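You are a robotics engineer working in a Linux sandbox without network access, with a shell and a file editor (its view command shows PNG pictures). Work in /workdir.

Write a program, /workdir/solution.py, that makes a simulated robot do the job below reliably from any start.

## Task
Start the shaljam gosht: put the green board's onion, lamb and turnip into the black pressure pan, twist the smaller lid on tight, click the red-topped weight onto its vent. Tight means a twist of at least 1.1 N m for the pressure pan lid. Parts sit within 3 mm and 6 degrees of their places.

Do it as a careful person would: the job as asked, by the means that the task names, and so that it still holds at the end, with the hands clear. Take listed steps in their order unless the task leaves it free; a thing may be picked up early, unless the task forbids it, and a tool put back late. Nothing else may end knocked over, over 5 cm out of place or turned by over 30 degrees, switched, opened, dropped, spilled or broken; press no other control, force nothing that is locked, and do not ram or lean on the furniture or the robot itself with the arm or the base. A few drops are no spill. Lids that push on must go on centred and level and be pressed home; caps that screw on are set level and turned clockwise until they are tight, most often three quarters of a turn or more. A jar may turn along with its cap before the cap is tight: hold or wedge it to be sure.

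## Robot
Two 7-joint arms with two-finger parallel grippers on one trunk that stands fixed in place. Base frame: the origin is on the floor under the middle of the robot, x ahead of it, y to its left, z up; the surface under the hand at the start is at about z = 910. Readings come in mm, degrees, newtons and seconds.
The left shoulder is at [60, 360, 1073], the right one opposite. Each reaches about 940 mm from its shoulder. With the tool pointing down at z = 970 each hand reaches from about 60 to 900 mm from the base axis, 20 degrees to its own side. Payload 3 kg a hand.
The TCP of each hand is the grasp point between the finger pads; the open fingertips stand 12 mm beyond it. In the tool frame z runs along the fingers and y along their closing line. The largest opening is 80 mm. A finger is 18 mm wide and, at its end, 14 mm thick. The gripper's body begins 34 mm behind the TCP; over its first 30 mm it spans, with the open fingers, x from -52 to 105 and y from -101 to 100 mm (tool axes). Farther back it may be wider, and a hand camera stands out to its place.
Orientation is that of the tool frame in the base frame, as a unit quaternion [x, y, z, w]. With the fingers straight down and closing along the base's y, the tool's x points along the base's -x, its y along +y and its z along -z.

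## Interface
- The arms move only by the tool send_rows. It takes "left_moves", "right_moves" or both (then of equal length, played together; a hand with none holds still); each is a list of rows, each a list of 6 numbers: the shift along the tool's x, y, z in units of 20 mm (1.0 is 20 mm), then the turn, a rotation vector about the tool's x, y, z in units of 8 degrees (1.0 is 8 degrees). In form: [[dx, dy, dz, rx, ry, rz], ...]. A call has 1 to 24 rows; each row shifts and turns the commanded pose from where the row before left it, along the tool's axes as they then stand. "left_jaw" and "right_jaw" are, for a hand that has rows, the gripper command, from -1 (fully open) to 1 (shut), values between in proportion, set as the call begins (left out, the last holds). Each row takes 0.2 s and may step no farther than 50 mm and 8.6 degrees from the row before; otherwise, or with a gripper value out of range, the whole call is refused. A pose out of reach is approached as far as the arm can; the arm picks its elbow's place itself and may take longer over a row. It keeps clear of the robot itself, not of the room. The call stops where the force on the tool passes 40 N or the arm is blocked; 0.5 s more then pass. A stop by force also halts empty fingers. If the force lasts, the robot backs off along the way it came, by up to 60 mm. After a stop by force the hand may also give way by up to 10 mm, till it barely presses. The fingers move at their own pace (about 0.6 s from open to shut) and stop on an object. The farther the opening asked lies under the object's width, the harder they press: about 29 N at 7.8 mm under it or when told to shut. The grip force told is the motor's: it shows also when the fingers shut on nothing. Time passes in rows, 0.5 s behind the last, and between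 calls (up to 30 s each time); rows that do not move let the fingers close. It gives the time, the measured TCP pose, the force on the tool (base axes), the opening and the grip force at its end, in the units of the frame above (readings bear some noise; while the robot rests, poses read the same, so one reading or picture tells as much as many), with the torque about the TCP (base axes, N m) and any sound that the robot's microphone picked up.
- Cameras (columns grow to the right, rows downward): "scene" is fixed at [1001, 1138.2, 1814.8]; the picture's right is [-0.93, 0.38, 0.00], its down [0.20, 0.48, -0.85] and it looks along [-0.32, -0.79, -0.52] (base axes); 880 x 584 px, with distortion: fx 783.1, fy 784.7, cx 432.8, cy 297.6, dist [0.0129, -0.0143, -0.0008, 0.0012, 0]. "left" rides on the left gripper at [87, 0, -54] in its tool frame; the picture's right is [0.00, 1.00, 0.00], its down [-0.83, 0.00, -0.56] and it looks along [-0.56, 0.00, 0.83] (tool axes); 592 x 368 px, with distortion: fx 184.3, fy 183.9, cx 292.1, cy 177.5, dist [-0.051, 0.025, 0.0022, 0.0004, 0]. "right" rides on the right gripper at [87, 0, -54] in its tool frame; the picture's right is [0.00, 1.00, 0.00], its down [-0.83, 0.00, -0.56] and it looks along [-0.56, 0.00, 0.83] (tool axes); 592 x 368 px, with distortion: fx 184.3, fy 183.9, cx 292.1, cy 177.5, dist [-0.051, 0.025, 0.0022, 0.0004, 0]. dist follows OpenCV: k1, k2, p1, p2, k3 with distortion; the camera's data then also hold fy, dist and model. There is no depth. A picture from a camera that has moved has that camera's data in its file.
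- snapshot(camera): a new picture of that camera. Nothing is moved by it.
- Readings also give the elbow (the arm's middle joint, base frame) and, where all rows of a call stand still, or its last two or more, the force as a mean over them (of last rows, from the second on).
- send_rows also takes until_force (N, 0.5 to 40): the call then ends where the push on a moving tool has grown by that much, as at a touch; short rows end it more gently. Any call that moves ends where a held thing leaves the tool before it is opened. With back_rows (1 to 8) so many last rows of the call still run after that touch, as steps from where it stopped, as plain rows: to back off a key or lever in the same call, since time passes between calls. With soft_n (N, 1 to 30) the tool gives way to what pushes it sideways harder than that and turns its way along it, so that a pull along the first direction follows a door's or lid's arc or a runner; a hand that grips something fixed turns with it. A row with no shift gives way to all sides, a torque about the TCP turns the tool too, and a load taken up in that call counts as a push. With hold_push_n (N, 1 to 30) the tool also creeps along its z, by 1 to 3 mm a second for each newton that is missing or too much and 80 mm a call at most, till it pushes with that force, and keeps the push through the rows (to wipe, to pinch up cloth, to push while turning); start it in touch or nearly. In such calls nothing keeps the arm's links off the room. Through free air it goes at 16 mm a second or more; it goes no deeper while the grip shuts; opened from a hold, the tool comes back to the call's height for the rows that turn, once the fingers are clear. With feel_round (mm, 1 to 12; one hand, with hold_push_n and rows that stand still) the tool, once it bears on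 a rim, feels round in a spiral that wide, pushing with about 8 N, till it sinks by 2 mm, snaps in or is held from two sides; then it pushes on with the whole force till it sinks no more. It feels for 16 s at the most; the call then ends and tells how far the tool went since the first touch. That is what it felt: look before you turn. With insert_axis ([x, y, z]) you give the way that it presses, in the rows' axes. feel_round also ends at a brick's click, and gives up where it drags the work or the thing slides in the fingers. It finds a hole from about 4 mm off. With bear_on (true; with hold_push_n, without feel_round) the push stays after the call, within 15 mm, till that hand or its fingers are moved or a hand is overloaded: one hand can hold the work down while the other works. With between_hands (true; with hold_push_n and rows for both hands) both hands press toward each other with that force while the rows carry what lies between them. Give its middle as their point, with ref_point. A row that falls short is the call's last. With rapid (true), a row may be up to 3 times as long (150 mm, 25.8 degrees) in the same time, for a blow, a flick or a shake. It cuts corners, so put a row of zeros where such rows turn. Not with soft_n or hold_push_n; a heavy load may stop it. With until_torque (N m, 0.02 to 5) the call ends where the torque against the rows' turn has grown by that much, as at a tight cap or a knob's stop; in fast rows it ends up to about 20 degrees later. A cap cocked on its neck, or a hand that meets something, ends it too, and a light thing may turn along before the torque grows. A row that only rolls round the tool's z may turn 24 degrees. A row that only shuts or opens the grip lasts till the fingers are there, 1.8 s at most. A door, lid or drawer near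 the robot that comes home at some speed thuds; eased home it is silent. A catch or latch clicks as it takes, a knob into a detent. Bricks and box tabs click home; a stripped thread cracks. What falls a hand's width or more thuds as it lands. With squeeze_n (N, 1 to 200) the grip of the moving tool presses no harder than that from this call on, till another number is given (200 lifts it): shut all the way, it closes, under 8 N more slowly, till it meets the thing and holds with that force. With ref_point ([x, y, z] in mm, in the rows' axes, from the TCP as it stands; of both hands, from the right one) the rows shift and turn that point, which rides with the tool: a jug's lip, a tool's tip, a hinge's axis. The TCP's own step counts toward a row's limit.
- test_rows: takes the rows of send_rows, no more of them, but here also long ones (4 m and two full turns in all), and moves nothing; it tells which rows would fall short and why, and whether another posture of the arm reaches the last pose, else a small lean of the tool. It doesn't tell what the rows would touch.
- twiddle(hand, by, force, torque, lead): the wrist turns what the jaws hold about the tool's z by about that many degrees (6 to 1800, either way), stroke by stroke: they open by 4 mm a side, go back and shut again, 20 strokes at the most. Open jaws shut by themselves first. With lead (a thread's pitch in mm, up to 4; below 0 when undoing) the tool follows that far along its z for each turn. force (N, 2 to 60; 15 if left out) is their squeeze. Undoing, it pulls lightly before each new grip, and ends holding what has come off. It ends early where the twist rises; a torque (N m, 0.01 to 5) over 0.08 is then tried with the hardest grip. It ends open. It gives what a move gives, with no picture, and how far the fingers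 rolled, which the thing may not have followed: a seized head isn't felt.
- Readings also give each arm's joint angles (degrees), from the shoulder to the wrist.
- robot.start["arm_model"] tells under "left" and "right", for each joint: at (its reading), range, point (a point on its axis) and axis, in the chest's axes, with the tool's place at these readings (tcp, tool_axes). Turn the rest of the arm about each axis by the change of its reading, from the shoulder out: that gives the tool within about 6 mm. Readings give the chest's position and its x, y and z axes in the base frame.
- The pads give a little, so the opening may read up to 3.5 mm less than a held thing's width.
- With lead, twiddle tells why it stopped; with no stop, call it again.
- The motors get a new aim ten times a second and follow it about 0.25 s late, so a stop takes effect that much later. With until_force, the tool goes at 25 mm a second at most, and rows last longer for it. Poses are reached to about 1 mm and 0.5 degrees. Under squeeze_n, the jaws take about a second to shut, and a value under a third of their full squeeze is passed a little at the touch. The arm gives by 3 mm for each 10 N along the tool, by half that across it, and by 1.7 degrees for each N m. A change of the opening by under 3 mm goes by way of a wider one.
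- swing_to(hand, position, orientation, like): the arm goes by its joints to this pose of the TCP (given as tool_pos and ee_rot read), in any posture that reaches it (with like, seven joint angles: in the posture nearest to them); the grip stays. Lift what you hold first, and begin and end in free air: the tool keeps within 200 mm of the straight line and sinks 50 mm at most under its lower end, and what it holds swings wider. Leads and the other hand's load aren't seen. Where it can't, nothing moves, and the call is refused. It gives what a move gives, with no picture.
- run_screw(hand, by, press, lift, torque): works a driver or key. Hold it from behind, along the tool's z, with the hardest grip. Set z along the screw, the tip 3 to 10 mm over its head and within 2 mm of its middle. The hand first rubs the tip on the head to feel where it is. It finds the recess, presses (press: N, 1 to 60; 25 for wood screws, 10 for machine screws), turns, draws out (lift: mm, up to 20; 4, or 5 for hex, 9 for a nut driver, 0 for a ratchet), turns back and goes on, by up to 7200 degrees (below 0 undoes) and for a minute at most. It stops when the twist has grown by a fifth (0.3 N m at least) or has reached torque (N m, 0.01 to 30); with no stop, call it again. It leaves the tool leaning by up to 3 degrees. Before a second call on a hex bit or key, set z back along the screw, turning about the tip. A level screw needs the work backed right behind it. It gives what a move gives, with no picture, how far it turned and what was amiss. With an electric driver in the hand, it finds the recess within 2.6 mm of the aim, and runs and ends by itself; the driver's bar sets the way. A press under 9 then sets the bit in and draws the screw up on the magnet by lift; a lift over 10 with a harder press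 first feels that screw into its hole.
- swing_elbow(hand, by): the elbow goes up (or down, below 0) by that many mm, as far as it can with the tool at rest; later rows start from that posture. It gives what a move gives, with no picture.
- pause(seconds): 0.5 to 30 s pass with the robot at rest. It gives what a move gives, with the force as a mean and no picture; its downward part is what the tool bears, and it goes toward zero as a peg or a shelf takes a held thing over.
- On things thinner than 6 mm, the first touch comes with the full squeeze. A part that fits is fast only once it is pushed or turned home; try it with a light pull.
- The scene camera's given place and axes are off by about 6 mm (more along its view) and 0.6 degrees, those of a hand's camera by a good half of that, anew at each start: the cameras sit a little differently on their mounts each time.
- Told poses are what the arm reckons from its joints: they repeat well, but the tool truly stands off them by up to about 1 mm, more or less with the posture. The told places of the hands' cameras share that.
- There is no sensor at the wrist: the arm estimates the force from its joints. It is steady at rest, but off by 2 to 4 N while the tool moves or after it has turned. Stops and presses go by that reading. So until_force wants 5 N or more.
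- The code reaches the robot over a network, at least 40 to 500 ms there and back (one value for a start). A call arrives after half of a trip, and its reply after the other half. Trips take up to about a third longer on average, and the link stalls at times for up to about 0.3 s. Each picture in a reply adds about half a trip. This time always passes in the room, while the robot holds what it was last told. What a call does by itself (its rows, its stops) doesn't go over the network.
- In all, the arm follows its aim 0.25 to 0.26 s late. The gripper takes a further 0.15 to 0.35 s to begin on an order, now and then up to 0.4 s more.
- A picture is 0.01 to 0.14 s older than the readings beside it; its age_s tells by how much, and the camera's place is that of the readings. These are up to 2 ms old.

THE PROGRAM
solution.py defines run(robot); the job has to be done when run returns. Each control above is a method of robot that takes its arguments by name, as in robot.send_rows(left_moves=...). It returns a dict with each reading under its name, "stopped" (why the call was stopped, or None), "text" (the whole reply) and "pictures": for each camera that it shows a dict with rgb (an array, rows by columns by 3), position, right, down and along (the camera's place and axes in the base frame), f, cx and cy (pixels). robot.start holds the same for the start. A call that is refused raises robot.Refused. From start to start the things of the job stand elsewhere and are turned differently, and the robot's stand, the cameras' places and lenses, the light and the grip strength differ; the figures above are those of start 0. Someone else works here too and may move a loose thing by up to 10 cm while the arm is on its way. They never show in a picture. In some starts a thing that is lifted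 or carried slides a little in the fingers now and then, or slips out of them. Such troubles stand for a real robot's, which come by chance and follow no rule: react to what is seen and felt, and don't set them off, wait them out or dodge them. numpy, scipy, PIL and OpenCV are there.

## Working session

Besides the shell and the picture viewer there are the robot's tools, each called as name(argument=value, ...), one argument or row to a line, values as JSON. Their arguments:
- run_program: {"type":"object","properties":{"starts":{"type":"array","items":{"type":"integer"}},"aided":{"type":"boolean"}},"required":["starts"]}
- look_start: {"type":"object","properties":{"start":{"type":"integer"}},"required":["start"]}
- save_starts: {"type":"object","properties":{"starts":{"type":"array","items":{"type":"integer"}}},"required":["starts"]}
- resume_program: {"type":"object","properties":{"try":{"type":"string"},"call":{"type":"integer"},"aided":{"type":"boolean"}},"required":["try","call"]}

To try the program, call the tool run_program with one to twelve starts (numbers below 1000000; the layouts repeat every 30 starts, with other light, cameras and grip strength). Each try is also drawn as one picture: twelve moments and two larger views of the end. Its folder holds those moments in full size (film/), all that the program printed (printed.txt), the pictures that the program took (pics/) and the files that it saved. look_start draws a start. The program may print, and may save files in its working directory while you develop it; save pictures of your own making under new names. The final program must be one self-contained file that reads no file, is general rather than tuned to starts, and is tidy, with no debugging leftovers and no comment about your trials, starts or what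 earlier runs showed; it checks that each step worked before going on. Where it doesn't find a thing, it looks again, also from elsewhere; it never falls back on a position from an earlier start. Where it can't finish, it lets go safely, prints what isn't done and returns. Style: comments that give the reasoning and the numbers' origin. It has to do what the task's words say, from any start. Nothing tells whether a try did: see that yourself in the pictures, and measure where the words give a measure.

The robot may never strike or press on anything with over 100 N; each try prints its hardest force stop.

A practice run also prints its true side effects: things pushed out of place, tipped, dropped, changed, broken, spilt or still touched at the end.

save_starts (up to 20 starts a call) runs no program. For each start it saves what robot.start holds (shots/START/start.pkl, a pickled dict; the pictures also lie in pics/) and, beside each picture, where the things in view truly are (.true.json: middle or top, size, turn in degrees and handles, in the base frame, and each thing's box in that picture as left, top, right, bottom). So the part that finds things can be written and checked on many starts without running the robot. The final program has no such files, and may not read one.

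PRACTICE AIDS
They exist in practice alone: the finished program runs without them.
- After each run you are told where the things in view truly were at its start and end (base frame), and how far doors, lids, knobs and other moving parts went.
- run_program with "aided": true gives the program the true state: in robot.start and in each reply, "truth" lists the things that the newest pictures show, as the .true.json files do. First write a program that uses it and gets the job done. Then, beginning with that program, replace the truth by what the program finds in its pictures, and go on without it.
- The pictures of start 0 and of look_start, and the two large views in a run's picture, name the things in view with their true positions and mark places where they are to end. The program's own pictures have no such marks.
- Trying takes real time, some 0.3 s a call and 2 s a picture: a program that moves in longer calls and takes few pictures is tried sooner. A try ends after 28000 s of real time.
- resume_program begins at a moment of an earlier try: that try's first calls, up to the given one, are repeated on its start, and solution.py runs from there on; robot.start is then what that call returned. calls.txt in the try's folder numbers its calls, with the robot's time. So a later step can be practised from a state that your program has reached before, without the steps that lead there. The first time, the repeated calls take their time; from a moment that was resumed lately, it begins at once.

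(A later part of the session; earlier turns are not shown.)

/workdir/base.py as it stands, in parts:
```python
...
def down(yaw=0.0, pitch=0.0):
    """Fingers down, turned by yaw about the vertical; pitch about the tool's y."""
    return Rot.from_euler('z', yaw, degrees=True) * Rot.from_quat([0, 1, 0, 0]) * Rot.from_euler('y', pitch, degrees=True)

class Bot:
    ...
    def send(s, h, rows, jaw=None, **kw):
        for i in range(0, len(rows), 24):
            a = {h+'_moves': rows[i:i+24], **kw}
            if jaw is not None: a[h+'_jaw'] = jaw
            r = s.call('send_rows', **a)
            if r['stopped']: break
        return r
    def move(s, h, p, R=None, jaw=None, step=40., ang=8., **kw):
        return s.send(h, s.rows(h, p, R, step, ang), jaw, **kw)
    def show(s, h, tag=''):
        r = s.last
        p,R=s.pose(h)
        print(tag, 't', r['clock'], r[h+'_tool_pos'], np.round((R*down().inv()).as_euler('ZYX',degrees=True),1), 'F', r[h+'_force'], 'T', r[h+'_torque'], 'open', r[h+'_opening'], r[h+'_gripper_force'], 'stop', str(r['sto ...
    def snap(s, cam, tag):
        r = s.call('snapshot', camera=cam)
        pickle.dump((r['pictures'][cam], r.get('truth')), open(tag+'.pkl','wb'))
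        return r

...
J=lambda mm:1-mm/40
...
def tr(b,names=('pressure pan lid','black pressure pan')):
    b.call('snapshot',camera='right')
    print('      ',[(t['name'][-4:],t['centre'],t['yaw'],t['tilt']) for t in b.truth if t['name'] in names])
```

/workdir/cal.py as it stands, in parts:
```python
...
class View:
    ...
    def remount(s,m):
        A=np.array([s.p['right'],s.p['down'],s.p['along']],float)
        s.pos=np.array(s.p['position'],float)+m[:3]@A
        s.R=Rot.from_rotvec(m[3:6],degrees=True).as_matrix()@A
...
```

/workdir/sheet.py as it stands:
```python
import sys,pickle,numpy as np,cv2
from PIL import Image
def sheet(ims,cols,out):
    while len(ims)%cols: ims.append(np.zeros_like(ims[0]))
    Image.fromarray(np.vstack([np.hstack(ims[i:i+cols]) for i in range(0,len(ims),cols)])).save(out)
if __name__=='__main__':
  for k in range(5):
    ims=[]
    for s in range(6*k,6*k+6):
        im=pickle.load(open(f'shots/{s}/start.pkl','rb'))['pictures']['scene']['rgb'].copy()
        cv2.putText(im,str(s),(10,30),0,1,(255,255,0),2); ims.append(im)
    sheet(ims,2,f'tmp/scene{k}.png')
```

View /workdir/tmp/a.png

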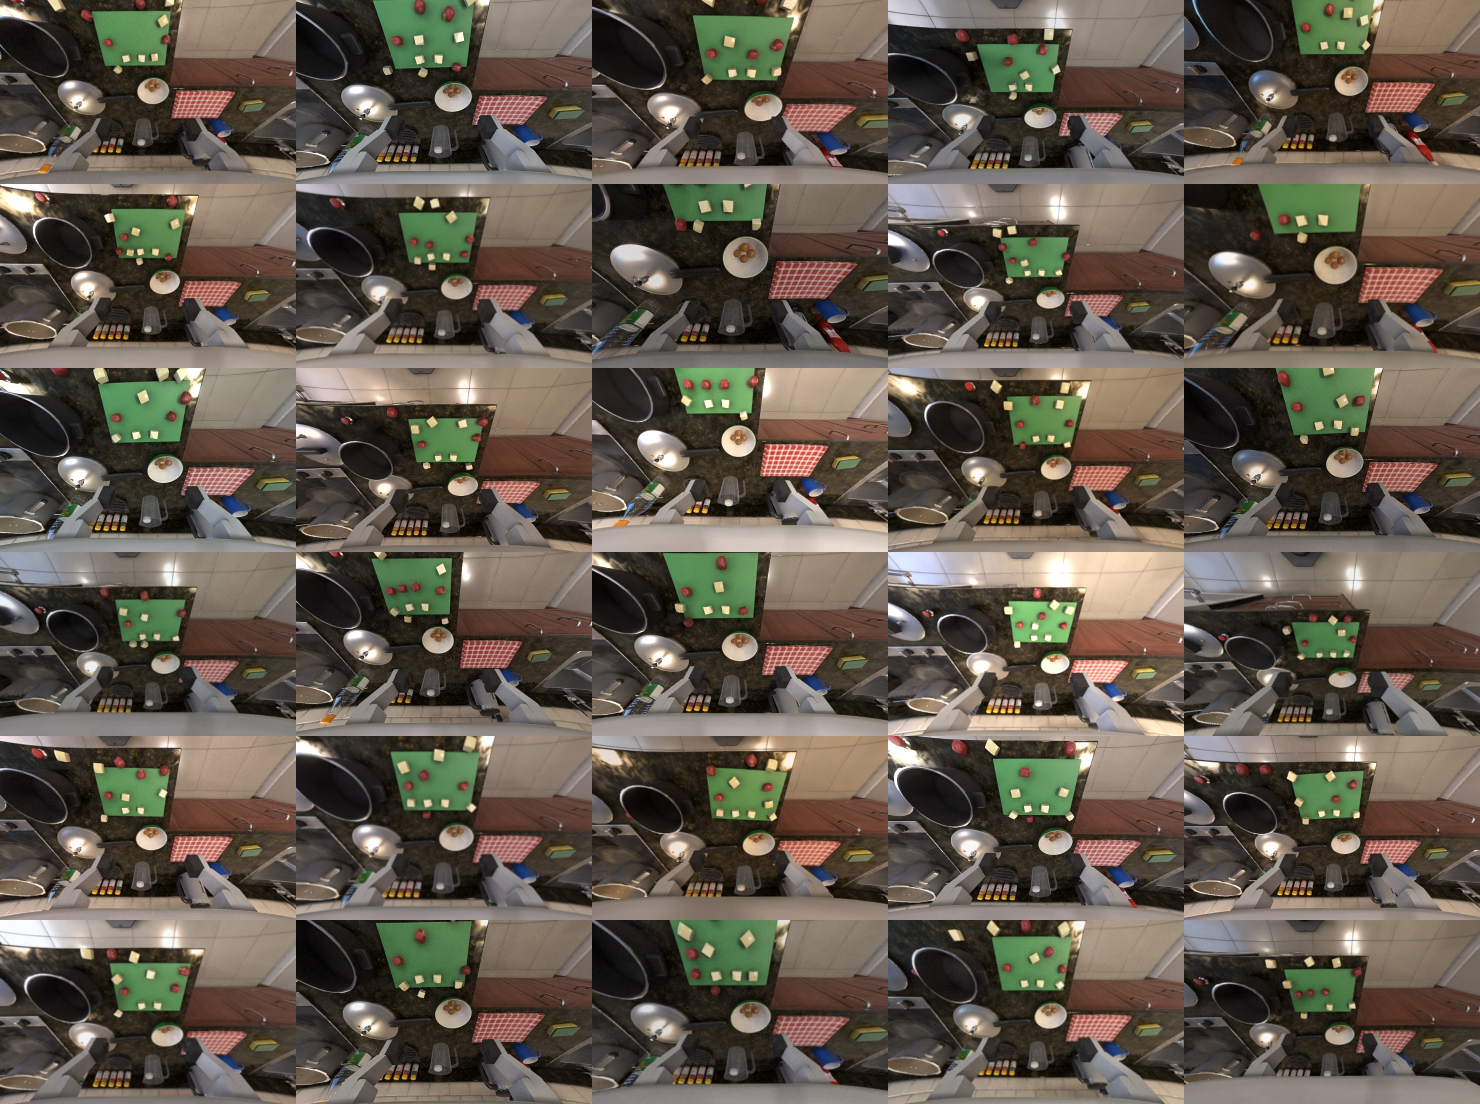

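```bash
cd /workdir; mkdir -p src; cat > src/a_head.py <<'E'
"""Start the shaljam gosht: fill the pressure pan, twist its lid tight, click the weight on.

The left hand moves the food and then steadies the pan; the right hand works the lid and the
weight. Everything is found with the two hand cameras. Lengths are in mm and angles in degrees,
in the base frame. Sizes of things were measured on the things themselves.
"""
import itertools
from dataclasses import dataclass

import cv2
import numpy as np
from scipy import ndimage
from scipy.optimize import least_squares
from scipy.spatial.transform import Rotation

COUNTER = 910.0
BOARD_TOP = COUNTER + 9
BOARD_SIZE = (200, 280)
PAN_TOP = COUNTER + 95
PAN_INNER, PAN_OUTER = 87.0, 93.0       # radii of the bright rim, the outer one over its lugs
EAR_TOP = COUNTER + 72                  # the ears are the pan's two side handles
EAR_REACH, EAR_WIDTH = 122.0, 52.0
BOWL_TOP, BOWL_RADIUS = COUNTER + 68, 74.0
LID_RADIUS = 99.0
LID_EDGE, LID_PLUG, LID_TOP = 11.0, 25.0, 54.0  # heights over the lid's lower edge
BAR_LENGTH, BAR_WIDTH = 80.0, 21.0      # the lid's black grip
VENT_OFFSET = 56.0                      # square to the bar; a brass plug lies opposite
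WEIGHT_HEIGHT, CAP_RADIUS = 33.0, 11.0

CAMERA = np.array([87.0, 0.0, -54.0])   # in the tool frame
WORKSPACE = ((200, -700), (920, 600))   # what the arms reach of the counter


class Failed(Exception):
    """A step cannot be finished."""


def unit(angle):
    angle = np.radians(angle)
    return np.stack([np.cos(angle), np.sin(angle)], -1)


def bearing(vector):
    return float(np.degrees(np.arctan2(vector[1], vector[0])))


def wrap(angle, period=360):
    return (angle + period / 2) % period - period / 2


def length(vectors):
    return np.linalg.norm(vectors, axis=-1)


def at_height(xy, z):
    xy = np.asarray(xy, float)[..., :2]
    return np.concatenate([xy, np.full(xy.shape[:-1] + (1,), z)], -1)


def grid(low, high, step):
    """Places on a map whose rows run along x and whose columns run along y."""
    axes = [np.arange(a, b + step / 2, step) for a, b in zip(low, high)]
    return np.stack(np.meshgrid(*axes, indexing="ij"), -1)


def grid_about(centre, half, step):
    return grid(centre[:2] - half, centre[:2] + half, step)


def blur(image, sigma):
    return cv2.GaussianBlur(image, (0, 0), sigma)


def vertex(before, peak, after):
    """Where a parabola through three samples peaks, in samples from the middle one."""
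    return (before - after) / np.minimum(2 * (before - 2 * peak + after), -1e-9)


@dataclass
class Block:
    """An upright rounded box on the counter; with no half sizes it is a cylinder."""
    centre: np.ndarray
    top: float
    radius: float = 0.0
    half: tuple = (0.0, 0.0)
    yaw: float = 0.0

    def gap(self, points):
        """Level distance from the block's side, below zero inside."""
        axes = unit([self.yaw, self.yaw + 90])
        out = np.abs((points[..., :2] - self.centre) @ axes.T) - self.half
        return length(np.maximum(out, 0)) + np.minimum(out.max(-1), 0) - self.radius

    def clearance(self, points):
        return np.maximum(self.gap(points), points[..., 2] - self.top)


E
cat > src/b_see.py <<'E'
# ---------------------------------------------------------------- seeing

class View:
    """A hand camera's picture, with colours scaled so that the gripper's grey reads 1."""

    def __init__(self, picture, grey, mount):
        self.picture = picture
        self.rgb = (picture["rgb"] / grey).astype(np.float32)
        self.light = self.rgb.mean(2)
        # The offset keeps the grain in dark parts from counting as contrast.
        self.log = np.log(self.light + 0.13)
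        self.matrix = np.array([[picture["f"], 0, picture["cx"]],
                                [0, picture.get("fy", picture["f"]), picture["cy"]], [0, 0, 1.0]])
        self.dist = np.array(picture.get("dist", np.zeros(5)), float)
        self.remount(mount)

    def remount(self, mount):
        """Correct the told place by a shift and a small turn, both in the camera's axes."""
        axes = np.array([self.picture[k] for k in ("right", "down", "along")], float)
        self.position = np.array(self.picture["position"], float) + mount[:3] @ axes
        self.axes = Rotation.from_rotvec(mount[3:], degrees=True).as_matrix() @ axes

    def project(self, points):
        local = (np.asarray(points, float) - self.position) @ self.axes.T
        x, y = (np.clip(local[..., i] / np.maximum(local[..., 2], 1), -3, 3) for i in (0, 1))
        k1, k2, p1, p2, k3 = self.dist
        r2 = x * x + y * y
        gain = 1 + r2 * (k1 + r2 * (k2 + r2 * k3))
        bent = np.stack([x * gain + 2 * p1 * x * y + p2 * (r2 + 2 * x * x),
                         y * gain + 2 * p2 * x * y + p1 * (r2 + 2 * y * y)], -1)
        return bent * np.diag(self.matrix)[:2] + self.matrix[:2, 2]

    def rays(self, pixels):
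        flat = cv2.undistortPointsIter(np.array(pixels, float).reshape(-1, 1, 2), self.matrix,
                                       self.dist, None, None, (3, 50, 1e-6)).reshape(-1, 2)
        return at_height(flat, 1.0) @ self.axes

    def on_plane(self, pixels, z):
        rays = self.rays(pixels)
        return self.position[:2] + rays[:, :2] * (z - self.position[2]) / rays[:, 2:]

    def sample(self, image, points):
        """The image's values at a 2-D array of points, and which of the points are in view."""
        u, v = np.moveaxis(self.project(points).astype(np.float32), -1, 0)
        # The fingertips begin 0.3 focal lengths under the optical axis.
        last_row = self.matrix[1, 2] + 0.26 * self.matrix[1, 1]
        seen = (u > 1) & (u < image.shape[1] - 2) & (v > 1) & (v < last_row)
        return cv2.remap(image, u, v, cv2.INTER_LINEAR, borderMode=cv2.BORDER_REPLICATE), seen

    def colours(self, places, z):
        return self.sample(self.rgb, at_height(places, z))

    def hidden(self, places, z, block):
        """Which places lie behind a cylinder: the sight line meets it below its top."""
        way = (self.position[:2] - places) * (block.top - z) / (self.position[2] - z)
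        share = ((block.centre - places) * way).sum(-1) / ((way * way).sum(-1) + 1e-9)
        return block.gap(places + way * np.clip(share, 0, 1)[..., None]) < 3


# Colour classes go by ratios, which shade leaves alone. Green over red is about 1.6 on the board,
# 1.0 on onion and turnip, 0.5 on lamb and 0.35 on the weight's cap; the counter reads about 0.25.

def is_green(rgb):
    r, g, b = np.moveaxis(rgb, -1, 0)
    return (g > 1.3 * r) & (g > 1.25 * b) & (g > 0.3)


def is_pale(rgb):
    r, g, b = np.moveaxis(rgb, -1, 0)
    return (r > 0.42) & (g > 0.85 * r) & (g < 1.25 * r) & ((b < 0.92 * g) | (g > 1.25))


def is_red(rgb):
    r, g, b = np.moveaxis(rgb, -1, 0)
    return (r > 0.25) & (g < 0.72 * r) & (b < 0.75 * r) & (b > 0.6 * g)


def match_speckle(first, second, places, reach):
    """Pairs of map places at which two maps of the counter show the same 29-cell patch."""
    (a, usable_a), (b, usable_b) = first, second
    half, step = 14, places[1, 0, 0] - places[0, 0, 0]
    wide = half + reach
    usable = cv2.erode((usable_a & usable_b).astype(np.uint8), np.ones((2 * half + 1,) * 2))
    pairs = []
    for i, j in itertools.product(*(range(wide, n - wide, 10) for n in a.shape)):
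        patch = a[i - half:i + half + 1, j - half:j + half + 1]
        if not usable[i, j] or np.abs(patch).max() > 0.25:  # strong edges belong to things
            continue
        fit = cv2.matchTemplate(b[i - wide:i + wide + 1, j - wide:j + wide + 1], patch,
                                cv2.TM_CCOEFF_NORMED)
        m, n = np.unravel_index(fit.argmax(), fit.shape)
        if fit[m, n] > 0.5 and 0 < min(m, n) and max(m, n) < 2 * reach:
            shift = np.array([m + vertex(*fit[m - 1:m + 2, n]), n + vertex(*fit[m, n - 1:n + 2])])
            pairs.append((places[i, j], places[i, j] + (shift - reach) * step))
    return np.array(pairs)


def calibrate(views, places):
    """The camera's mounting error: the one that makes the counter's speckle agree in all views."""
    mount = np.zeros(6)
    for reach in (16, 4):  # map cells to search: first the whole error, then what is left of it
        maps = []
        for view in views:
            log, seen = view.sample(view.log, at_height(places, COUNTER))
            rgb = blur(view.colours(places, COUNTER)[0], 2)
            steep = length(places - view.position[:2]) < 1.25 * (view.position[2] - COUNTER)
            stone = (rgb.max(2) < 0.6) & ~is_green(rgb)
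            maps.append((blur(log, 1) - blur(log, 4), seen & steep & stone))
        matches = []
        for (a, map_a), (b, map_b) in itertools.combinations(zip(views, maps), 2):
            pairs = match_speckle(map_a, map_b, places, reach)
            if len(pairs):
                points = at_height(pairs, COUNTER)
                matches.append((a, a.project(points[:, 0]), b, b.project(points[:, 1])))
        if sum(len(match[1]) for match in matches) < 40:
            return None

        def misfit(trial):
            for view in views:
                view.remount(trial)
            gaps = [(a.on_plane(in_a, COUNTER) - b.on_plane(in_b, COUNTER)).ravel()
                    for a, in_a, b, in_b in matches]
            return np.concatenate(gaps + [trial / [10, 10, 10, 1, 1, 1]])

        mount = least_squares(misfit, mount, loss="soft_l1", f_scale=0.5).x
        mount = least_squares(misfit, mount, loss="cauchy", f_scale=0.4).x
        misfit(mount)
    return mount


def find_ring(views, z, edges):
    """The middle of the best level ring at height z, and its score from 0 to 1.

    edges lists (radius, sign), the sign being +1 where the picture gets brighter outward.
    Only the gradient's direction counts, so that one glaring arc cannot outvote a whole ring.
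    """
    step = 2.5
    places = grid(*WORKSPACE, step)
    offsets = grid_about(np.zeros(2), 130, step)
    radii = length(offsets) + 1e-9
    ring = sum(sign * np.exp(-((radii - radius) / step) ** 2) for radius, sign in edges)
    ring = (ring / np.abs(ring).sum()).astype(np.float32)
    votes, weight = 0, 0
    for view in views:
        log, seen = view.sample(view.log, at_height(places, z))
        slope = np.stack(np.gradient(blur(log, 1)), -1)
        slope *= (seen / (length(slope) + 0.03))[..., None]
        votes += sum(cv2.filter2D(slope[..., i], -1, ring * offsets[..., i] / radii,
                                  borderType=cv2.BORDER_CONSTANT) for i in (0, 1))
        weight += cv2.filter2D(seen.astype(np.float32), -1, np.abs(ring))
    score = votes / np.maximum(weight, max(1, len(views) / 2))
    return places[np.unravel_index(score.argmax(), score.shape)], float(score.max())


def trace_edge(view, points, normals, reach):
    """How far along each normal the picture brightens most, and whether that is a clear edge."""
    step = 0.4
    offsets = np.arange(-reach, reach + step / 2, step)
    light, seen = view.sample(view.light, points[:, None] + normals[:, None] * offsets[:, None])
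    slope = ndimage.gaussian_filter1d(light, 1.5, axis=1, order=1)
    best = slope[:, 1:-1].argmax(1) + 1
    before, peak, after = (slope[np.arange(len(best)), best + i] for i in (-1, 0, 1))
    clear = seen.all(1) & (peak > 0.008) & (peak >= np.maximum(before, after))
    return offsets[best] + step * np.clip(vertex(before, peak, after), -1, 1), clear


def fit_ring(view, centre, z, radius, sign, reaches=(7, 3)):
    """Refine a level circle. Returns its middle, its radius and the share of it that was seen."""
    spokes = unit(np.arange(0, 360, 2))
    for reach in reaches:
        shift, clear = trace_edge(view, at_height(centre + radius * spokes, z),
                                  at_height(sign * spokes, 0), reach)
        if clear.sum() < 30:
            return centre, radius, 0.0
        edge = (centre + (radius + sign * shift)[:, None] * spokes)[clear]
        fit = least_squares(lambda p: length(edge - p[:2]) - p[2], [*centre, radius],
                            loss="cauchy", f_scale=reach / 7)
        centre, radius = fit.x[:2], fit.x[2]
    return centre, radius, (np.abs(fit.fun) < 1).sum() / len(spokes)


def find_board(views):
    """The green rectangle of the board's size, or None."""
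    step = 2.0
    places = grid(*WORKSPACE, step)
    green, looks = 0, 0
    for view in views:
        rgb, seen = view.colours(places, BOARD_TOP)
        green, looks = green + (is_green(rgb) & seen), looks + seen
    labels, count = ndimage.label(ndimage.binary_opening(green > 0.5 * looks, np.ones((4, 4))))
    if not count:
        return None
    cells = places[labels == np.bincount(labels.ravel())[1:].argmax() + 1]
    centre, size, yaw = cv2.minAreaRect(cells.astype(np.float32))
    if np.abs(np.sort(size) - BOARD_SIZE).max() > 40:
        return None
    return Block(np.array(centre), BOARD_TOP, half=(size[0] / 2, size[1] / 2), yaw=yaw)


def find_ears(views, pan):
    """Bearing of the pan's left ear: where the outline of two ears fits the edges best."""
    side = np.linspace(PAN_OUTER + 4, EAR_REACH - 4, 10)
    end = np.linspace(-20, 20, 10)
    outline = np.concatenate([np.c_[side, np.full(10, s * EAR_WIDTH / 2)] for s in (1, -1)]
                             + [np.c_[np.full(10, EAR_REACH), end]])
    normals = np.repeat([[0, 1], [0, -1], [1, 0]], 10, axis=0)
    angles = np.arange(0, 360, 0.5)
    axes = np.stack([unit(angles), unit(angles + 90)], 1)
    score = 0
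    for view in views:
        (inside, seen), (outside, _) = (
            view.sample(view.log, at_height(pan + (outline + s * normals) @ axes, EAR_TOP - 3))
            for s in (-1.5, 1.5))
        seen &= ~view.hidden(pan + outline @ axes, EAR_TOP, Block(pan, PAN_TOP, PAN_OUTER + 2))
        contrast = (np.clip(outside - inside, -0.1, 0.1) * seen).reshape(-1, 3, 10)
        score += np.abs(contrast.mean(2)).sum(1)
    score = ndimage.gaussian_filter1d(score.reshape(2, -1).sum(0), 2, mode="wrap")
    return angles[score.argmax()], score.max() / np.median(score)


@dataclass
class Lump:
    """A small pale or red thing on the counter."""
    centre: np.ndarray
    area: float
    red: bool
    rgb: np.ndarray
    z: float = 0.0


def find_lumps(views, tall):
    """Pale and red things, by carving: a place is filled only if every view shows it so.

    That removes the lamps' glare, which wanders from view to view, and the floor beyond the
    counter's edge. 19 mm over the counter the cut passes through pieces both on and off the board.
    """
    step, z = 2.0, COUNTER + 19
    places = grid(*WORKSPACE, step)
    looks, filled, reds, bare = 0, 0, 0, False
    for view in views:
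        rgb, seen = view.colours(places, z)
        seen &= length(places - view.position[:2]) < 1.5 * (view.position[2] - z)
        for block in tall:
            seen &= ~view.hidden(places, z, block)
        red = is_red(rgb)
        food = ndimage.binary_closing(red | is_pale(rgb), iterations=2)
        looks, filled, reds = looks + seen, filled + (food & seen), reds + (red & seen)
        bare = bare | (seen & ~food & (is_green(rgb) | (rgb.max(2) < 0.42)))
    solid = ndimage.binary_opening((looks >= 2) & (filled >= 0.87 * looks), np.ones((4, 4)))
    labels, count = ndimage.label(solid)
    lumps = []
    for label in range(1, count + 1):
        cells = labels == label
        area = cells.sum() * step ** 2
        if not 120 < area < 4000:
            continue
        around = ndimage.binary_dilation(cells, iterations=7) & ~ndimage.binary_dilation(cells, iterations=3)
        centre = places[cells].mean(0)
        tops = [view.colours(grid_about(centre, 6, 2), z + 8) for view in views]
        rgb = np.median(np.concatenate([top[seen] for top, seen in tops]), 0)
        lumps.append(Lump(centre, area, reds[cells].sum() > 0.4 * looks[cells].sum(), rgb, bare[around].mean()))
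    return lumps


E
cat > t2.py <<'E'
import pickle,time,sys,glob
exec(open('src/a_head.py').read()+open('src/b_see.py').read())
np.set_printoptions(suppress=True,precision=2,linewidth=200)
for s in (0,4,9,23):
    S=pickle.load(open(f'runs/009_start{s}/survey.pkl','rb')); T=S['truth']
    G=lambda n:[t for t in T if t['name']==n][-1]
    g=lambda n:np.array(G(n)['centre'][:2])
    V={}
    for h in('left','right'):
        grey=np.median(S[h][0][0]['rgb'][362:,250:340].reshape(-1,3),0)
        V[h]=[View(p[0],grey,np.zeros(6)) for p in S[h]]
    O=[V['left'][0],V['right'][0]]
    t=time.time()
    bd=find_board(O); pan,sp=find_ring(O,PAN_TOP,[(86,1),(93,-1)]); lid,sl=find_ring(O,921,[(99,-1)]); bowl,sb=find_ring(O,BOWL_TOP,[(74,-1)])
    print('==',s,'board',bd.centre-g('green prep board'),'pan',pan-g('black pressure pan'),round(sp,2),'lid',lid-g('pressure pan lid'),round(sl,2),'bowl',bowl,round(sb,2),round(time.time()-t,1))
    print(calibrate(V['left'][1:],grid(bd.centre-[170,300],bd.centre+[300,170],1.25)), calibrate(V['right'][1:],grid((pan+lid)/2-[180,330],(pan+lid)/2+[130,300],1.25)),round(time.time()-t,1))
    for v in V['right'][1:]+V['left'][3:4]:
        c,r,q=fit_ring(v,pan,PAN_TOP,87,1); c2,r2,q2=fit_ring(v,lid,921,99,-1)
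        print('  pan',c-g('black pressure pan'),'%.1f %.2f'%(r,q),(v.position[:2]-pan).round(),' lid',c2-g('pressure pan lid'),'%.1f %.2f'%(r2,q2),(v.position[:2]-lid).round())
    pan=fit_ring(V['right'][1],pan,PAN_TOP,87,1)[0]
    print('  ears',np.array(find_ears(V['right'][1:],pan)),np.array(find_ears(V['left'][1:],pan)),G('black pressure pan')['yaw']%180)
    L=find_lumps(V['left']+V['right'][1:4],[Block(pan,PAN_TOP,93),Block(bowl,BOWL_TOP,75)]+[Block(pan+[0,k*100],EAR_TOP,32) for k in(1,-1)])
    o=[]
    for l in L:
        n=min(T,key=lambda t:length(l.centre-t['centre'][:2]))
        o.append(f"{n['name'][:4]}{(l.centre-n['centre'][:2]).round().astype(int)} A{l.area:.0f} {'R' if l.red else 'P'} {l.rgb[1]/l.rgb[0] if l.red else l.rgb[2]/l.rgb[1]:.2f} b{l.z:.1f}")
    print('  ',' | '.join(sorted(o)),round(time.time()-t,1))
E
python t2.py
```

```text
== 0 board [3. 2.] pan [3.  1.5] 0.58 lid [ 2.5 -6. ] 0.78 bowl [705. 310.] 0.49 0.3
[-2.73 -0.79 -3.16 -0.1  -0.22  0.2 ] [ 1.27  0.73  8.42 -0.14 -0.03 -0.11] 1.7
  pan [ 1.89 -1.35] 88.5 0.87 [-56.  38.]  lid [ 2.5 -6. ] 99.0 0.00 [-24. 356.]
  pan [ 1.43 -0.31] 87.9 0.61 [-182. -157.]  lid [ 3.1  -3.11] 98.9 0.98 [-149.  161.]
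  pan [ 1.61 -1.  ] 88.5 0.76 [ -46. -156.]  lid [ 1.64 -2.48] 98.3 0.96 [-13. 162.]
  pan [3.  1.5] 87.0 0.00 [ -21. -371.]  lid [ 1.28 -0.83] 98.5 0.98 [ 12. -54.]
  pan [ 1.33 -1.21] 88.3 0.96 [  76. -158.]  lid [ 0.3 -3. ] 98.5 0.94 [108. 159.]
  pan [ 3.12 -2.73] 89.1 0.63 [-45. 215.]  lid [ 2.5 -6. ] 99.0 0.00 [-13. 532.]
  ears [87.5   2.39] [87.    3.64] 87.0
   back[-92 -56] A336 P 0.80 b0.8 | fron[-29 -40] A916 P 0.90 b0.4 | fron[-30  31] A396 P 1.04 b0.4 | lamb[ 65 179] A124 P 0.86 b0.0 | lamb[-1  4] A812 R 0.50 b1.0 | lamb[-2  1] A740 R 0.48 b1.0 | lamb[-41 194] A212 P 0.96 b0.0 | lamb[1 1] A716 R 0.47 b1.0 | lamb[2 2] A752 R 0.47 b1.0 | onio[ 143 -128] A576 P 0.87 b0.5 | onio[-1  2] A788 P 0.76 b1.0 | onio[1 2] A684 P 0.74 b1.0 | onio[3 1] A884 P 0.72 b1.0 | pres[-101  -71] A540 P 0.83 b0.8 | pres[-144  -88] A2148 P 1.12 b0.3 | pres[-177  -78] A236 P 1.12 b0.0 | pres[-48 -53] A1024 P 1.13 b0.2 | pres[81 19] A2684 P 0.87 b0.4 | turn[ 2 -1] A648 P 0.83 b1.0 | turn[2 1] A728 P 0.82 b1.0 | turn[2 2] A860 P 0.81 b1.0 | vent[ 2 -4] A148 R 0.44 b0.9 3.4
== 4 board [-2. -2.] pan [0.  1.5] 0.45 lid [0. 0.] 0.88 bowl [700.  202.5] 0.51 0.3
[-3.27  0.81 -5.13  0.18 -0.27  0.01] [ 1.75 -0.43 -4.65  0.32  0.05 -0.27] 2.0
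  pan [ 0.47 -0.87] 88.5 0.85 [-50.  42.]  lid [0. 0.] 99.0 0.00 [-25. 360.]
  pan [-0.07 -0.45] 87.7 0.64 [-184. -160.]  lid [ 1.26 -2.71] 99.1 0.97 [-159.  158.]
  pan [ 0.64 -0.79] 88.5 0.78 [ -43. -159.]  lid [ 0.36 -2.8 ] 98.8 1.00 [-18. 158.]
  pan [0.  1.5] 87.0 0.00 [ -15. -383.]  lid [-0.55 -0.47] 98.9 1.00 [ 10. -65.]
  pan [ 0.46 -1.13] 88.2 0.98 [  90. -162.]  lid [-1.34 -3.05] 98.9 1.00 [115. 156.]
  pan [ 2.25 -1.91] 88.8 0.73 [-31. 178.]  lid [ 3.06 -5.73] 99.3 0.27 [ -6. 496.]
  ears [90.    2.36] [90.5   2.91] 90.0
   lamb[ 82 193] A292 P 0.99 b0.1 | lamb[-1  3] A636 R 0.51 b1.0 | lamb[-1  5] A528 R 0.49 b1.0 | lamb[-2  1] A812 R 0.54 b0.9 | lamb[2 2] A784 R 0.45 b1.0 | onio[-3  3] A592 P 0.75 b1.0 | onio[-3  5] A400 P 0.79 b1.0 | onio[-4  5] A484 P 0.79 b1.0 | pres[80 21] A1652 P 0.91 b0.5 | turn[-1  3] A696 P 0.81 b1.0 | turn[-2  4] A624 P 0.83 b1.0 | turn[0 3] A624 P 0.85 b1.0 3.6
== 9 board [-0.01 -4.17] pan [ 0.5 -4. ] 0.63 lid [ 2.  -5.5] 0.86 bowl [650. 300.] 0.7 0.3
[-0.86  2.19  1.19 -0.12 -0.1   0.04] [ 2.2  -2.81 -4.22  0.03 -0.23 -0.16] 1.8
  pan [-1.07  0.53] 88.5 0.84 [-20.  54.]  lid [ 2.  -5.5] 99.0 0.00 [-62. 366.]
  pan [-0.89  1.34] 88.6 0.76 [-155. -150.]  lid [ 0.73 -0.8 ] 98.8 0.86 [-197.  163.]
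  pan [-1.21  1.21] 88.7 0.90 [ -15. -150.]  lid [-0.16 -0.55] 98.5 0.99 [-57. 162.]
  pan [ 0.5 -4. ] 87.0 0.00 [  17. -375.]  lid [-0.84  1.23] 98.6 0.98 [-26. -62.]
  pan [-2.13  1.16] 88.5 0.87 [ 123. -155.]  lid [-1.82 -1.03] 98.5 0.94 [ 81. 157.]
  pan [ 1.07 -1.49] 87.2 0.54 [ 35. 209.]  lid [ 2.  -5.5] 99.0 0.00 [ -8. 522.]
  ears [89.5  2.8] [89.    2.42] 90.0
   blac[-115  -28] A440 P 0.87 b0.8 | lamb[-1  1] A704 R 0.45 b1.0 | lamb[-1 -1] A648 R 0.47 b1.0 | lamb[-2  0] A756 R 0.50 b1.0 | lamb[-3  2] A580 R 0.49 b1.0 | onio[  5 208] A172 P 0.97 b0.0 | onio[-1  0] A856 P 0.74 b1.0 | onio[-2  0] A1104 P 0.73 b1.0 | onio[-4  0] A592 P 0.76 b1.0 | onio[-41 108] A452 R 0.72 b0.2 | pres[77  1] A1212 P 0.87 b0.4 | turn[-1  1] A860 P 0.78 b1.0 | turn[-1  7] A312 P 0.80 b1.0 | turn[-1 -2] A852 P 0.81 b1.0 | turn[-2 -2] A832 P 0.82 b1.0 | vent[1 0] A272 R 0.33 b1.0 3.5Traceback (most recent call last):
  File "/workdir/t2.py", line 15, in <module>
    print('==',s,'board',bd.centre-g('green prep board'),'pan',pan-g('black pressure pan'),round(sp,2),'lid',lid-g('pressure pan lid'),round(sl,2),'bowl',bowl,round(sb,2),round(time.time()-t,1))
                         ^^^^^^^^^
AttributeError: 'NoneType' object has no attribute 'centre'
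```

```bash
cd /workdir; cat > t3.py <<'E'
import pickle,time,sys,glob
from sheet import sheet
exec(open('src/a_head.py').read()+open('src/b_see.py').read())
np.set_printoptions(suppress=True,precision=2,linewidth=200)
m=np.array([ 1.13,2.07,6.76,-0.25,-0.06,-0.1])
C={k:View(pickle.load(open(f'runs/003_start0/{k}.pkl','rb'))[0],np.array([150,140,138.]),np.zeros(6)) for k in 'abcdef'}
S=pickle.load(open(f'runs/009_start0/survey.pkl','rb'))
V=[View(p[0],np.array([150,140,138.]),np.zeros(6)) for p in S['right'][1:]]
print(calibrate(V,grid((330,-600),(600,50),1.25)))
m=calibrate(V+list(C.values()),grid((330,-600),(600,50),1.25)); print(m)
def tri(cs,uvs):
    A=0;b=0
    for c,uv in zip(cs,uvs):
        d=c.rays(uv)[0]; d/=length(d); M=np.eye(3)-np.outer(d,d); A=A+M; b=b+M@c.position
    p=np.linalg.solve(A,b); print([c.project(p)-uv for c,uv in zip(cs,uvs)]); return p
def px(x0,y0,u,v): return (x0+(u+.5)/6-.5,y0+(v+.5)/6-.5)
cs=[C['a'],C['b'],C['c']]
top=tri(cs,[px(210,93,150,228),px(258,88,542-360,236),px(178,173,860-720,264)])
nut=tri(cs,[px(210,93,183,175),px(258,88,542-360,172),px(178,173,912-720,160)])
s=592*1.5/867/1.5
plug=tri(cs,[(478*s,304*s),((1293-867)*s,361*s),(543*s,(826-539)*s)])
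for z in (921,923,925): print(z,[fit_ring(v,np.array([485,-409.]),z,99,-1) for v in cs])
c=at_height(np.mean([fit_ring(v,np.array([485,-409.]),923,99,-1)[0] for v in cs],0),910)
for n,p in(('top',top),('nut',nut),('plug',plug)): d=p-c; print(n,d,np.hypot(*d[:2]),np.degrees(np.arctan2(d[1],d[0])))
v=View(pickle.load(open(f'runs/008_start0/c.pkl','rb'))[0],np.array([150,140,138.]),m)
print('pin top from c',v.on_plane([(212+(873-704)/2.2,120+178/2.2)],1036.5),'nut',v.on_plane([(212+(873-704)/2.2,120+121/2.2)],1020))
E
python t3.py | sed 's/np.float64//g; s/array//g'
```

```text
[ 1.57  0.1   8.62 -0.03  0.02 -0.11]
[ 0.9   1.    8.31 -0.18 -0.09 -0.1 ]
[([ 0.22, -0.8 ]), ([-0.55,  0.49]), ([0.07, 0.38])]
[([ 0.1, -0.3]), ([-0.03, -0.03]), ([0.18, 0.27])]
[([-0.24, -0.18]), ([-0.08,  0.45]), ([-0.01, -0.33])]
921 [(([ 488.53, -410.9 ]), (99.71660933504292), (0.7944444444444444)), (([ 488.16, -408.98]), (100.37288318029202), (0.5666666666666667)), (([ 488.01, -412.96]), (100.41822354476695), (0.6333333333333333))]
923 [(([ 487.37, -410.88]), (98.34907751777656), (0.7944444444444444)), (([ 486.97, -409.91]), (98.56221046713682), (0.5666666666666667)), (([ 487.07, -411.78]), (98.60967383594007), (0.6333333333333333))]
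925 [(([ 486.2 , -410.86]), (96.98163872252017), (0.7944444444444444)), (([ 485.79, -410.85]), (96.7522741707377), (0.5666666666666667)), (([ 486.12, -410.6 ]), (96.80388427980847), (0.6333333333333333))]
top [-43.28 -34.67  42.98] 55.45580002110078 -141.30636033410264
nut [-43.66 -34.96  26.73] 55.93600842620561 -141.31236809745272
plug [41.68 35.27 24.69] 54.59918126263061 40.2324026819641
pin top from c [[ 467.   -117.11]] nut [[ 464.72 -117.68]]
```

```bash
cd /workdir; cat base.py > solution.py; cat >> solution.py <<'E'
def run(robot):
    b=Bot(robot)
    N=('pressure pan lid','vent weight')
    R=down(10,-25)
    b.move('right',[464.3,-117,1066],R,step=5); tr(b,N); b.show('right')
    for i in range(14):
        r=b.send('right',[[*R.inv().apply([0,0,-.1]),0,0,0]]+Z*2); b.show('right')
        if r['right_force'][2]>25: break
    print([l for l in r['text'].split('\n') if not l.startswith(('left','right','chest'))])
    b.snap('right','d'); tr(b,N)
    for i in range(5):
        r=b.send('right',[[*R.inv().apply([0,0,.1]),0,0,0]]+Z*2); b.show('right')
        if r['right_force'][2]<-2: break
    b.send('right',Z,J(45)); b.show('right'); b.send('right',[[0,0,-1,0,0,0]]*2); b.snap('right','e'); tr(b,N)
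E
```

```text
(no output)
```

resume_program(
  try="008_start0",
  call=81,
  aided=true,
)

```text
start 0: the program ran to its end; ended at 133 s after 27 calls; force stops 0; side effects: none; picture: runs/010_start0/film.png
truly, at the start (base frame, mm): black pressure pan middle [517.0, -99.0, 958.0], turned 87.0 degrees; onion wedge middle [426.0, 332.0, 932.0], turned -58.0 degrees; onion wedge middle [552.0, 308.0, 932.0], turned 8.0 degrees; onion wedge middle [610.0, 141.0, 928.0], turned -140.0 degrees; lamb morsel middle [486.0, 350.0, 932.0], turned 16.0 degrees; lamb morsel middle [408.0, 62.0, 923.0], turned -130.0 degrees; lamb morsel middle [375.0, 252.0, 924.0], turned 49.0 degrees; lamb morsel middle [495.0, 121.0, 932.0], turned -85.0 degrees; turnip cube middle [370.0, 351.0, 922.0], turned -178.0 degrees; turnip cube middle [557.0, 253.0, 931.0], turned -97.0 degrees; turnip cube middle [557.0, 187.0, 930.0], turned -82.0 degrees; turnip cube middle [382.0, -24.0, 922.0], turned -167.0 degrees; pressure pan lid middle [485.0, -409.0, 937.0], turned 129.0 degrees; vent weight middle [378.0, -125.0, 926.0], turned -162.0 degrees; front left knob middle [660.0, -400.0, 930.0], turned to 0.0 degrees (shut 0.0, open 240.0); green prep board middle [495.0, 220.0, 914.0], turned -90.0 degrees
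truly, at the end (base frame, mm): black pressure pan middle [515.0, -99.0, 958.0], turned 86.0 degrees; onion wedge middle [426.0, 332.0, 932.0], turned -58.0 degrees; onion wedge middle [552.0, 311.0, 932.0], turned 8.0 degrees; onion wedge middle [610.0, 141.0, 928.0], turned -140.0 degrees; lamb morsel middle [487.0, 350.0, 932.0], turned 16.0 degrees; lamb morsel middle [408.0, 62.0, 923.0], turned -130.0 degrees; lamb morsel middle [495.0, 121.0, 932.0], turned -85.0 degrees; turnip cube middle [370.0, 351.0, 922.0], turned -178.0 degrees; turnip cube middle [557.0, 187.0, 930.0], turned -82.0 degrees; turnip cube middle [382.0, -24.0, 922.0], turned -167.0 degrees; pressure pan lid middle [515.0, -99.0, 1020.0], turned 109.0 degrees; vent weight middle [464.0, -117.0, 1038.0], turned -162.0 degrees; green prep board middle [495.0, 220.0, 914.0], turned -90.0 degrees; onion end middle [684.0, 305.0, 929.0], turned 29.0 degrees; scrap bowl middle [705.0, 305.0, 944.0], turned -90.0 degrees; onion end middle [705.0, 281.0, 930.0], turned -90.0 degrees
truly, parts that move: front left knob turns from 0 (shut) to 240 (open) degrees: 0 at the start, 0 to 0 on the way, 0 at the end; whistle weight slides from 0 (shut) to 6 (open) mm: -0 at the start, -0 to -0 on the way, -0 at the end
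24.2 28.9 stop None {}
 t 111.8 [464.0, -117.4, 1060.0] [ 10.2 -25.4  -0.2] F [4.4, -0.3, 2.6] T [0.13, 0.37, -0.15] open 24.2 28.8 stop None {}
 t 113.0 [463.7, -117.4, 1058.5] [ 10.2 -25.4  -0.2] F [4.5, -0.4, 2.2] T [0.21, 0.28, -0.16] open 24.2 28.3 stop None {}
 t 114.1 [464.1, -117.2, 1056.3] [ 10.2 -25.4  -0.2] F [3.8, -0.1, 2.6] T [0.14, 0.33, -0.21] open 24.2 29.0 stop None {}
 t 115.3 [464.0, -117.4, 1054.4] [ 10.2 -25.4  -0.2] F [4.3, 0.0, 3.0] T [0.01, 0.35, -0.28] open 24.2 29.2 stop None {}
 t 116.5 [464.0, -117.4, 1052.0] [ 10.2 -25.4  -0.2] F [3.7, 0.0, 1.7] T [0.19, 0.14, -0.17] open 24.2 29.5 stop None {}
 t 117.6 [464.3, -117.3, 1050.6] [ 10.2 -25.4  -0.2] F [4.3, -1.2, 1.9] T [0.31, 0.21, -0.14] open 24.2 29.3 stop None {}
 t 118.8 [464.0, -117.5, 1048.3] [ 10.2 -25.4  -0.1] F [4.1, -0.2, 2.2] T [0.2, 0.34, -0.2] open 24.2 28.8 stop None {}
 t 119.9 [464.2, -117.2, 1046.7] [ 10.2 -25.4  -0.1] F [4.3, 0.8, 3.0] T [0.07, 0.36, -0.27] open 24.2 29.0 stop None {}
 t 121.1 [463.8, -117.0, 1045.7] [ 10.2 -25.4  -0.1] F [3.1, 1.3, 6.1] T [0.1, 0.27, -0.13] open 24.2 28.8 stop None {'heard': 'snap'}
 t 122.3 [463.8, -117.0, 1045.7] [ 10.2 -25.4  -0.1] F [-0.2, 0.2, 10.5] T [0.14, 0.33, -0.17] open 24.2 29.0 stop None {}
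 t 123.4 [463.8, -117.0, 1045.7] [ 10.2 -25.5  -0.1] F [-0.3, -0.8, 14.2] T [0.15, 0.32, -0.17] open 24.2 29.2 stop None {}
 t 124.6 [463.8, -116.9, 1045.6] [ 10.1 -25.6  -0.1] F [-1.1, -1.2, 17.9] T [0.05, 0.21, -0.21] open 24.2 29.0 stop None {}
['clock: 124.6', 'stops so far: 1, the hardest at 40 N']
       [(' lid', [515.0, -99.0, 1020.0], 109.0, 0), ('ight', [463.0, -117.0, 1037.0], -162.0, 0)]
 t 125.9 [463.8, -116.9, 1045.7] [ 10.1 -25.6  -0.1] F [-0.5, -0.8, 13.9] T [0.15, 0.21, -0.13] open 24.2 28.9 stop None {}
 t 127.1 [463.9, -116.9, 1045.7] [ 10.3 -25.5  -0.1] F [0.3, -0.1, 10.1] T [0.14, 0.29, -0.16] open 24.2 28.9 stop None {}
 t 128.2 [463.9, -116.9, 1045.7] [ 10.2 -25.4  -0.1] F [4.0, -0.4, 5.3] T [0.11, 0.27, -0.14] open 24.2 29.1 stop None {}
 t 129.4 [463.9, -116.9, 1045.7] [ 10.1 -25.4  -0. ] F [3.7, 0.3, -0.9] T [0.15, 0.29, -0.15] open 24.2 28.9 stop None {}
 t 130.6 [464.2, -116.9, 1049.0] [ 10.2 -25.4  -0.1] F [3.7, -0.6, 0.8] T [0.22, 0.24, -0.22] open 24.2 28.6 stop None {'heard': 'pop'}
 t 131.7 [464.1, -116.9, 1049.0] [  9.7 -25.4  -0.1] F [4.0, -0.4, 3.5] T [0.2, 0.34, -0.29] open 45.2 0.1 stop None {}
       [(' lid', [515.0, -99.0, 1020.0], 109.0, 0), ('ight', [464.0, -117.0, 1038.0], -162.0, 0)]
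```

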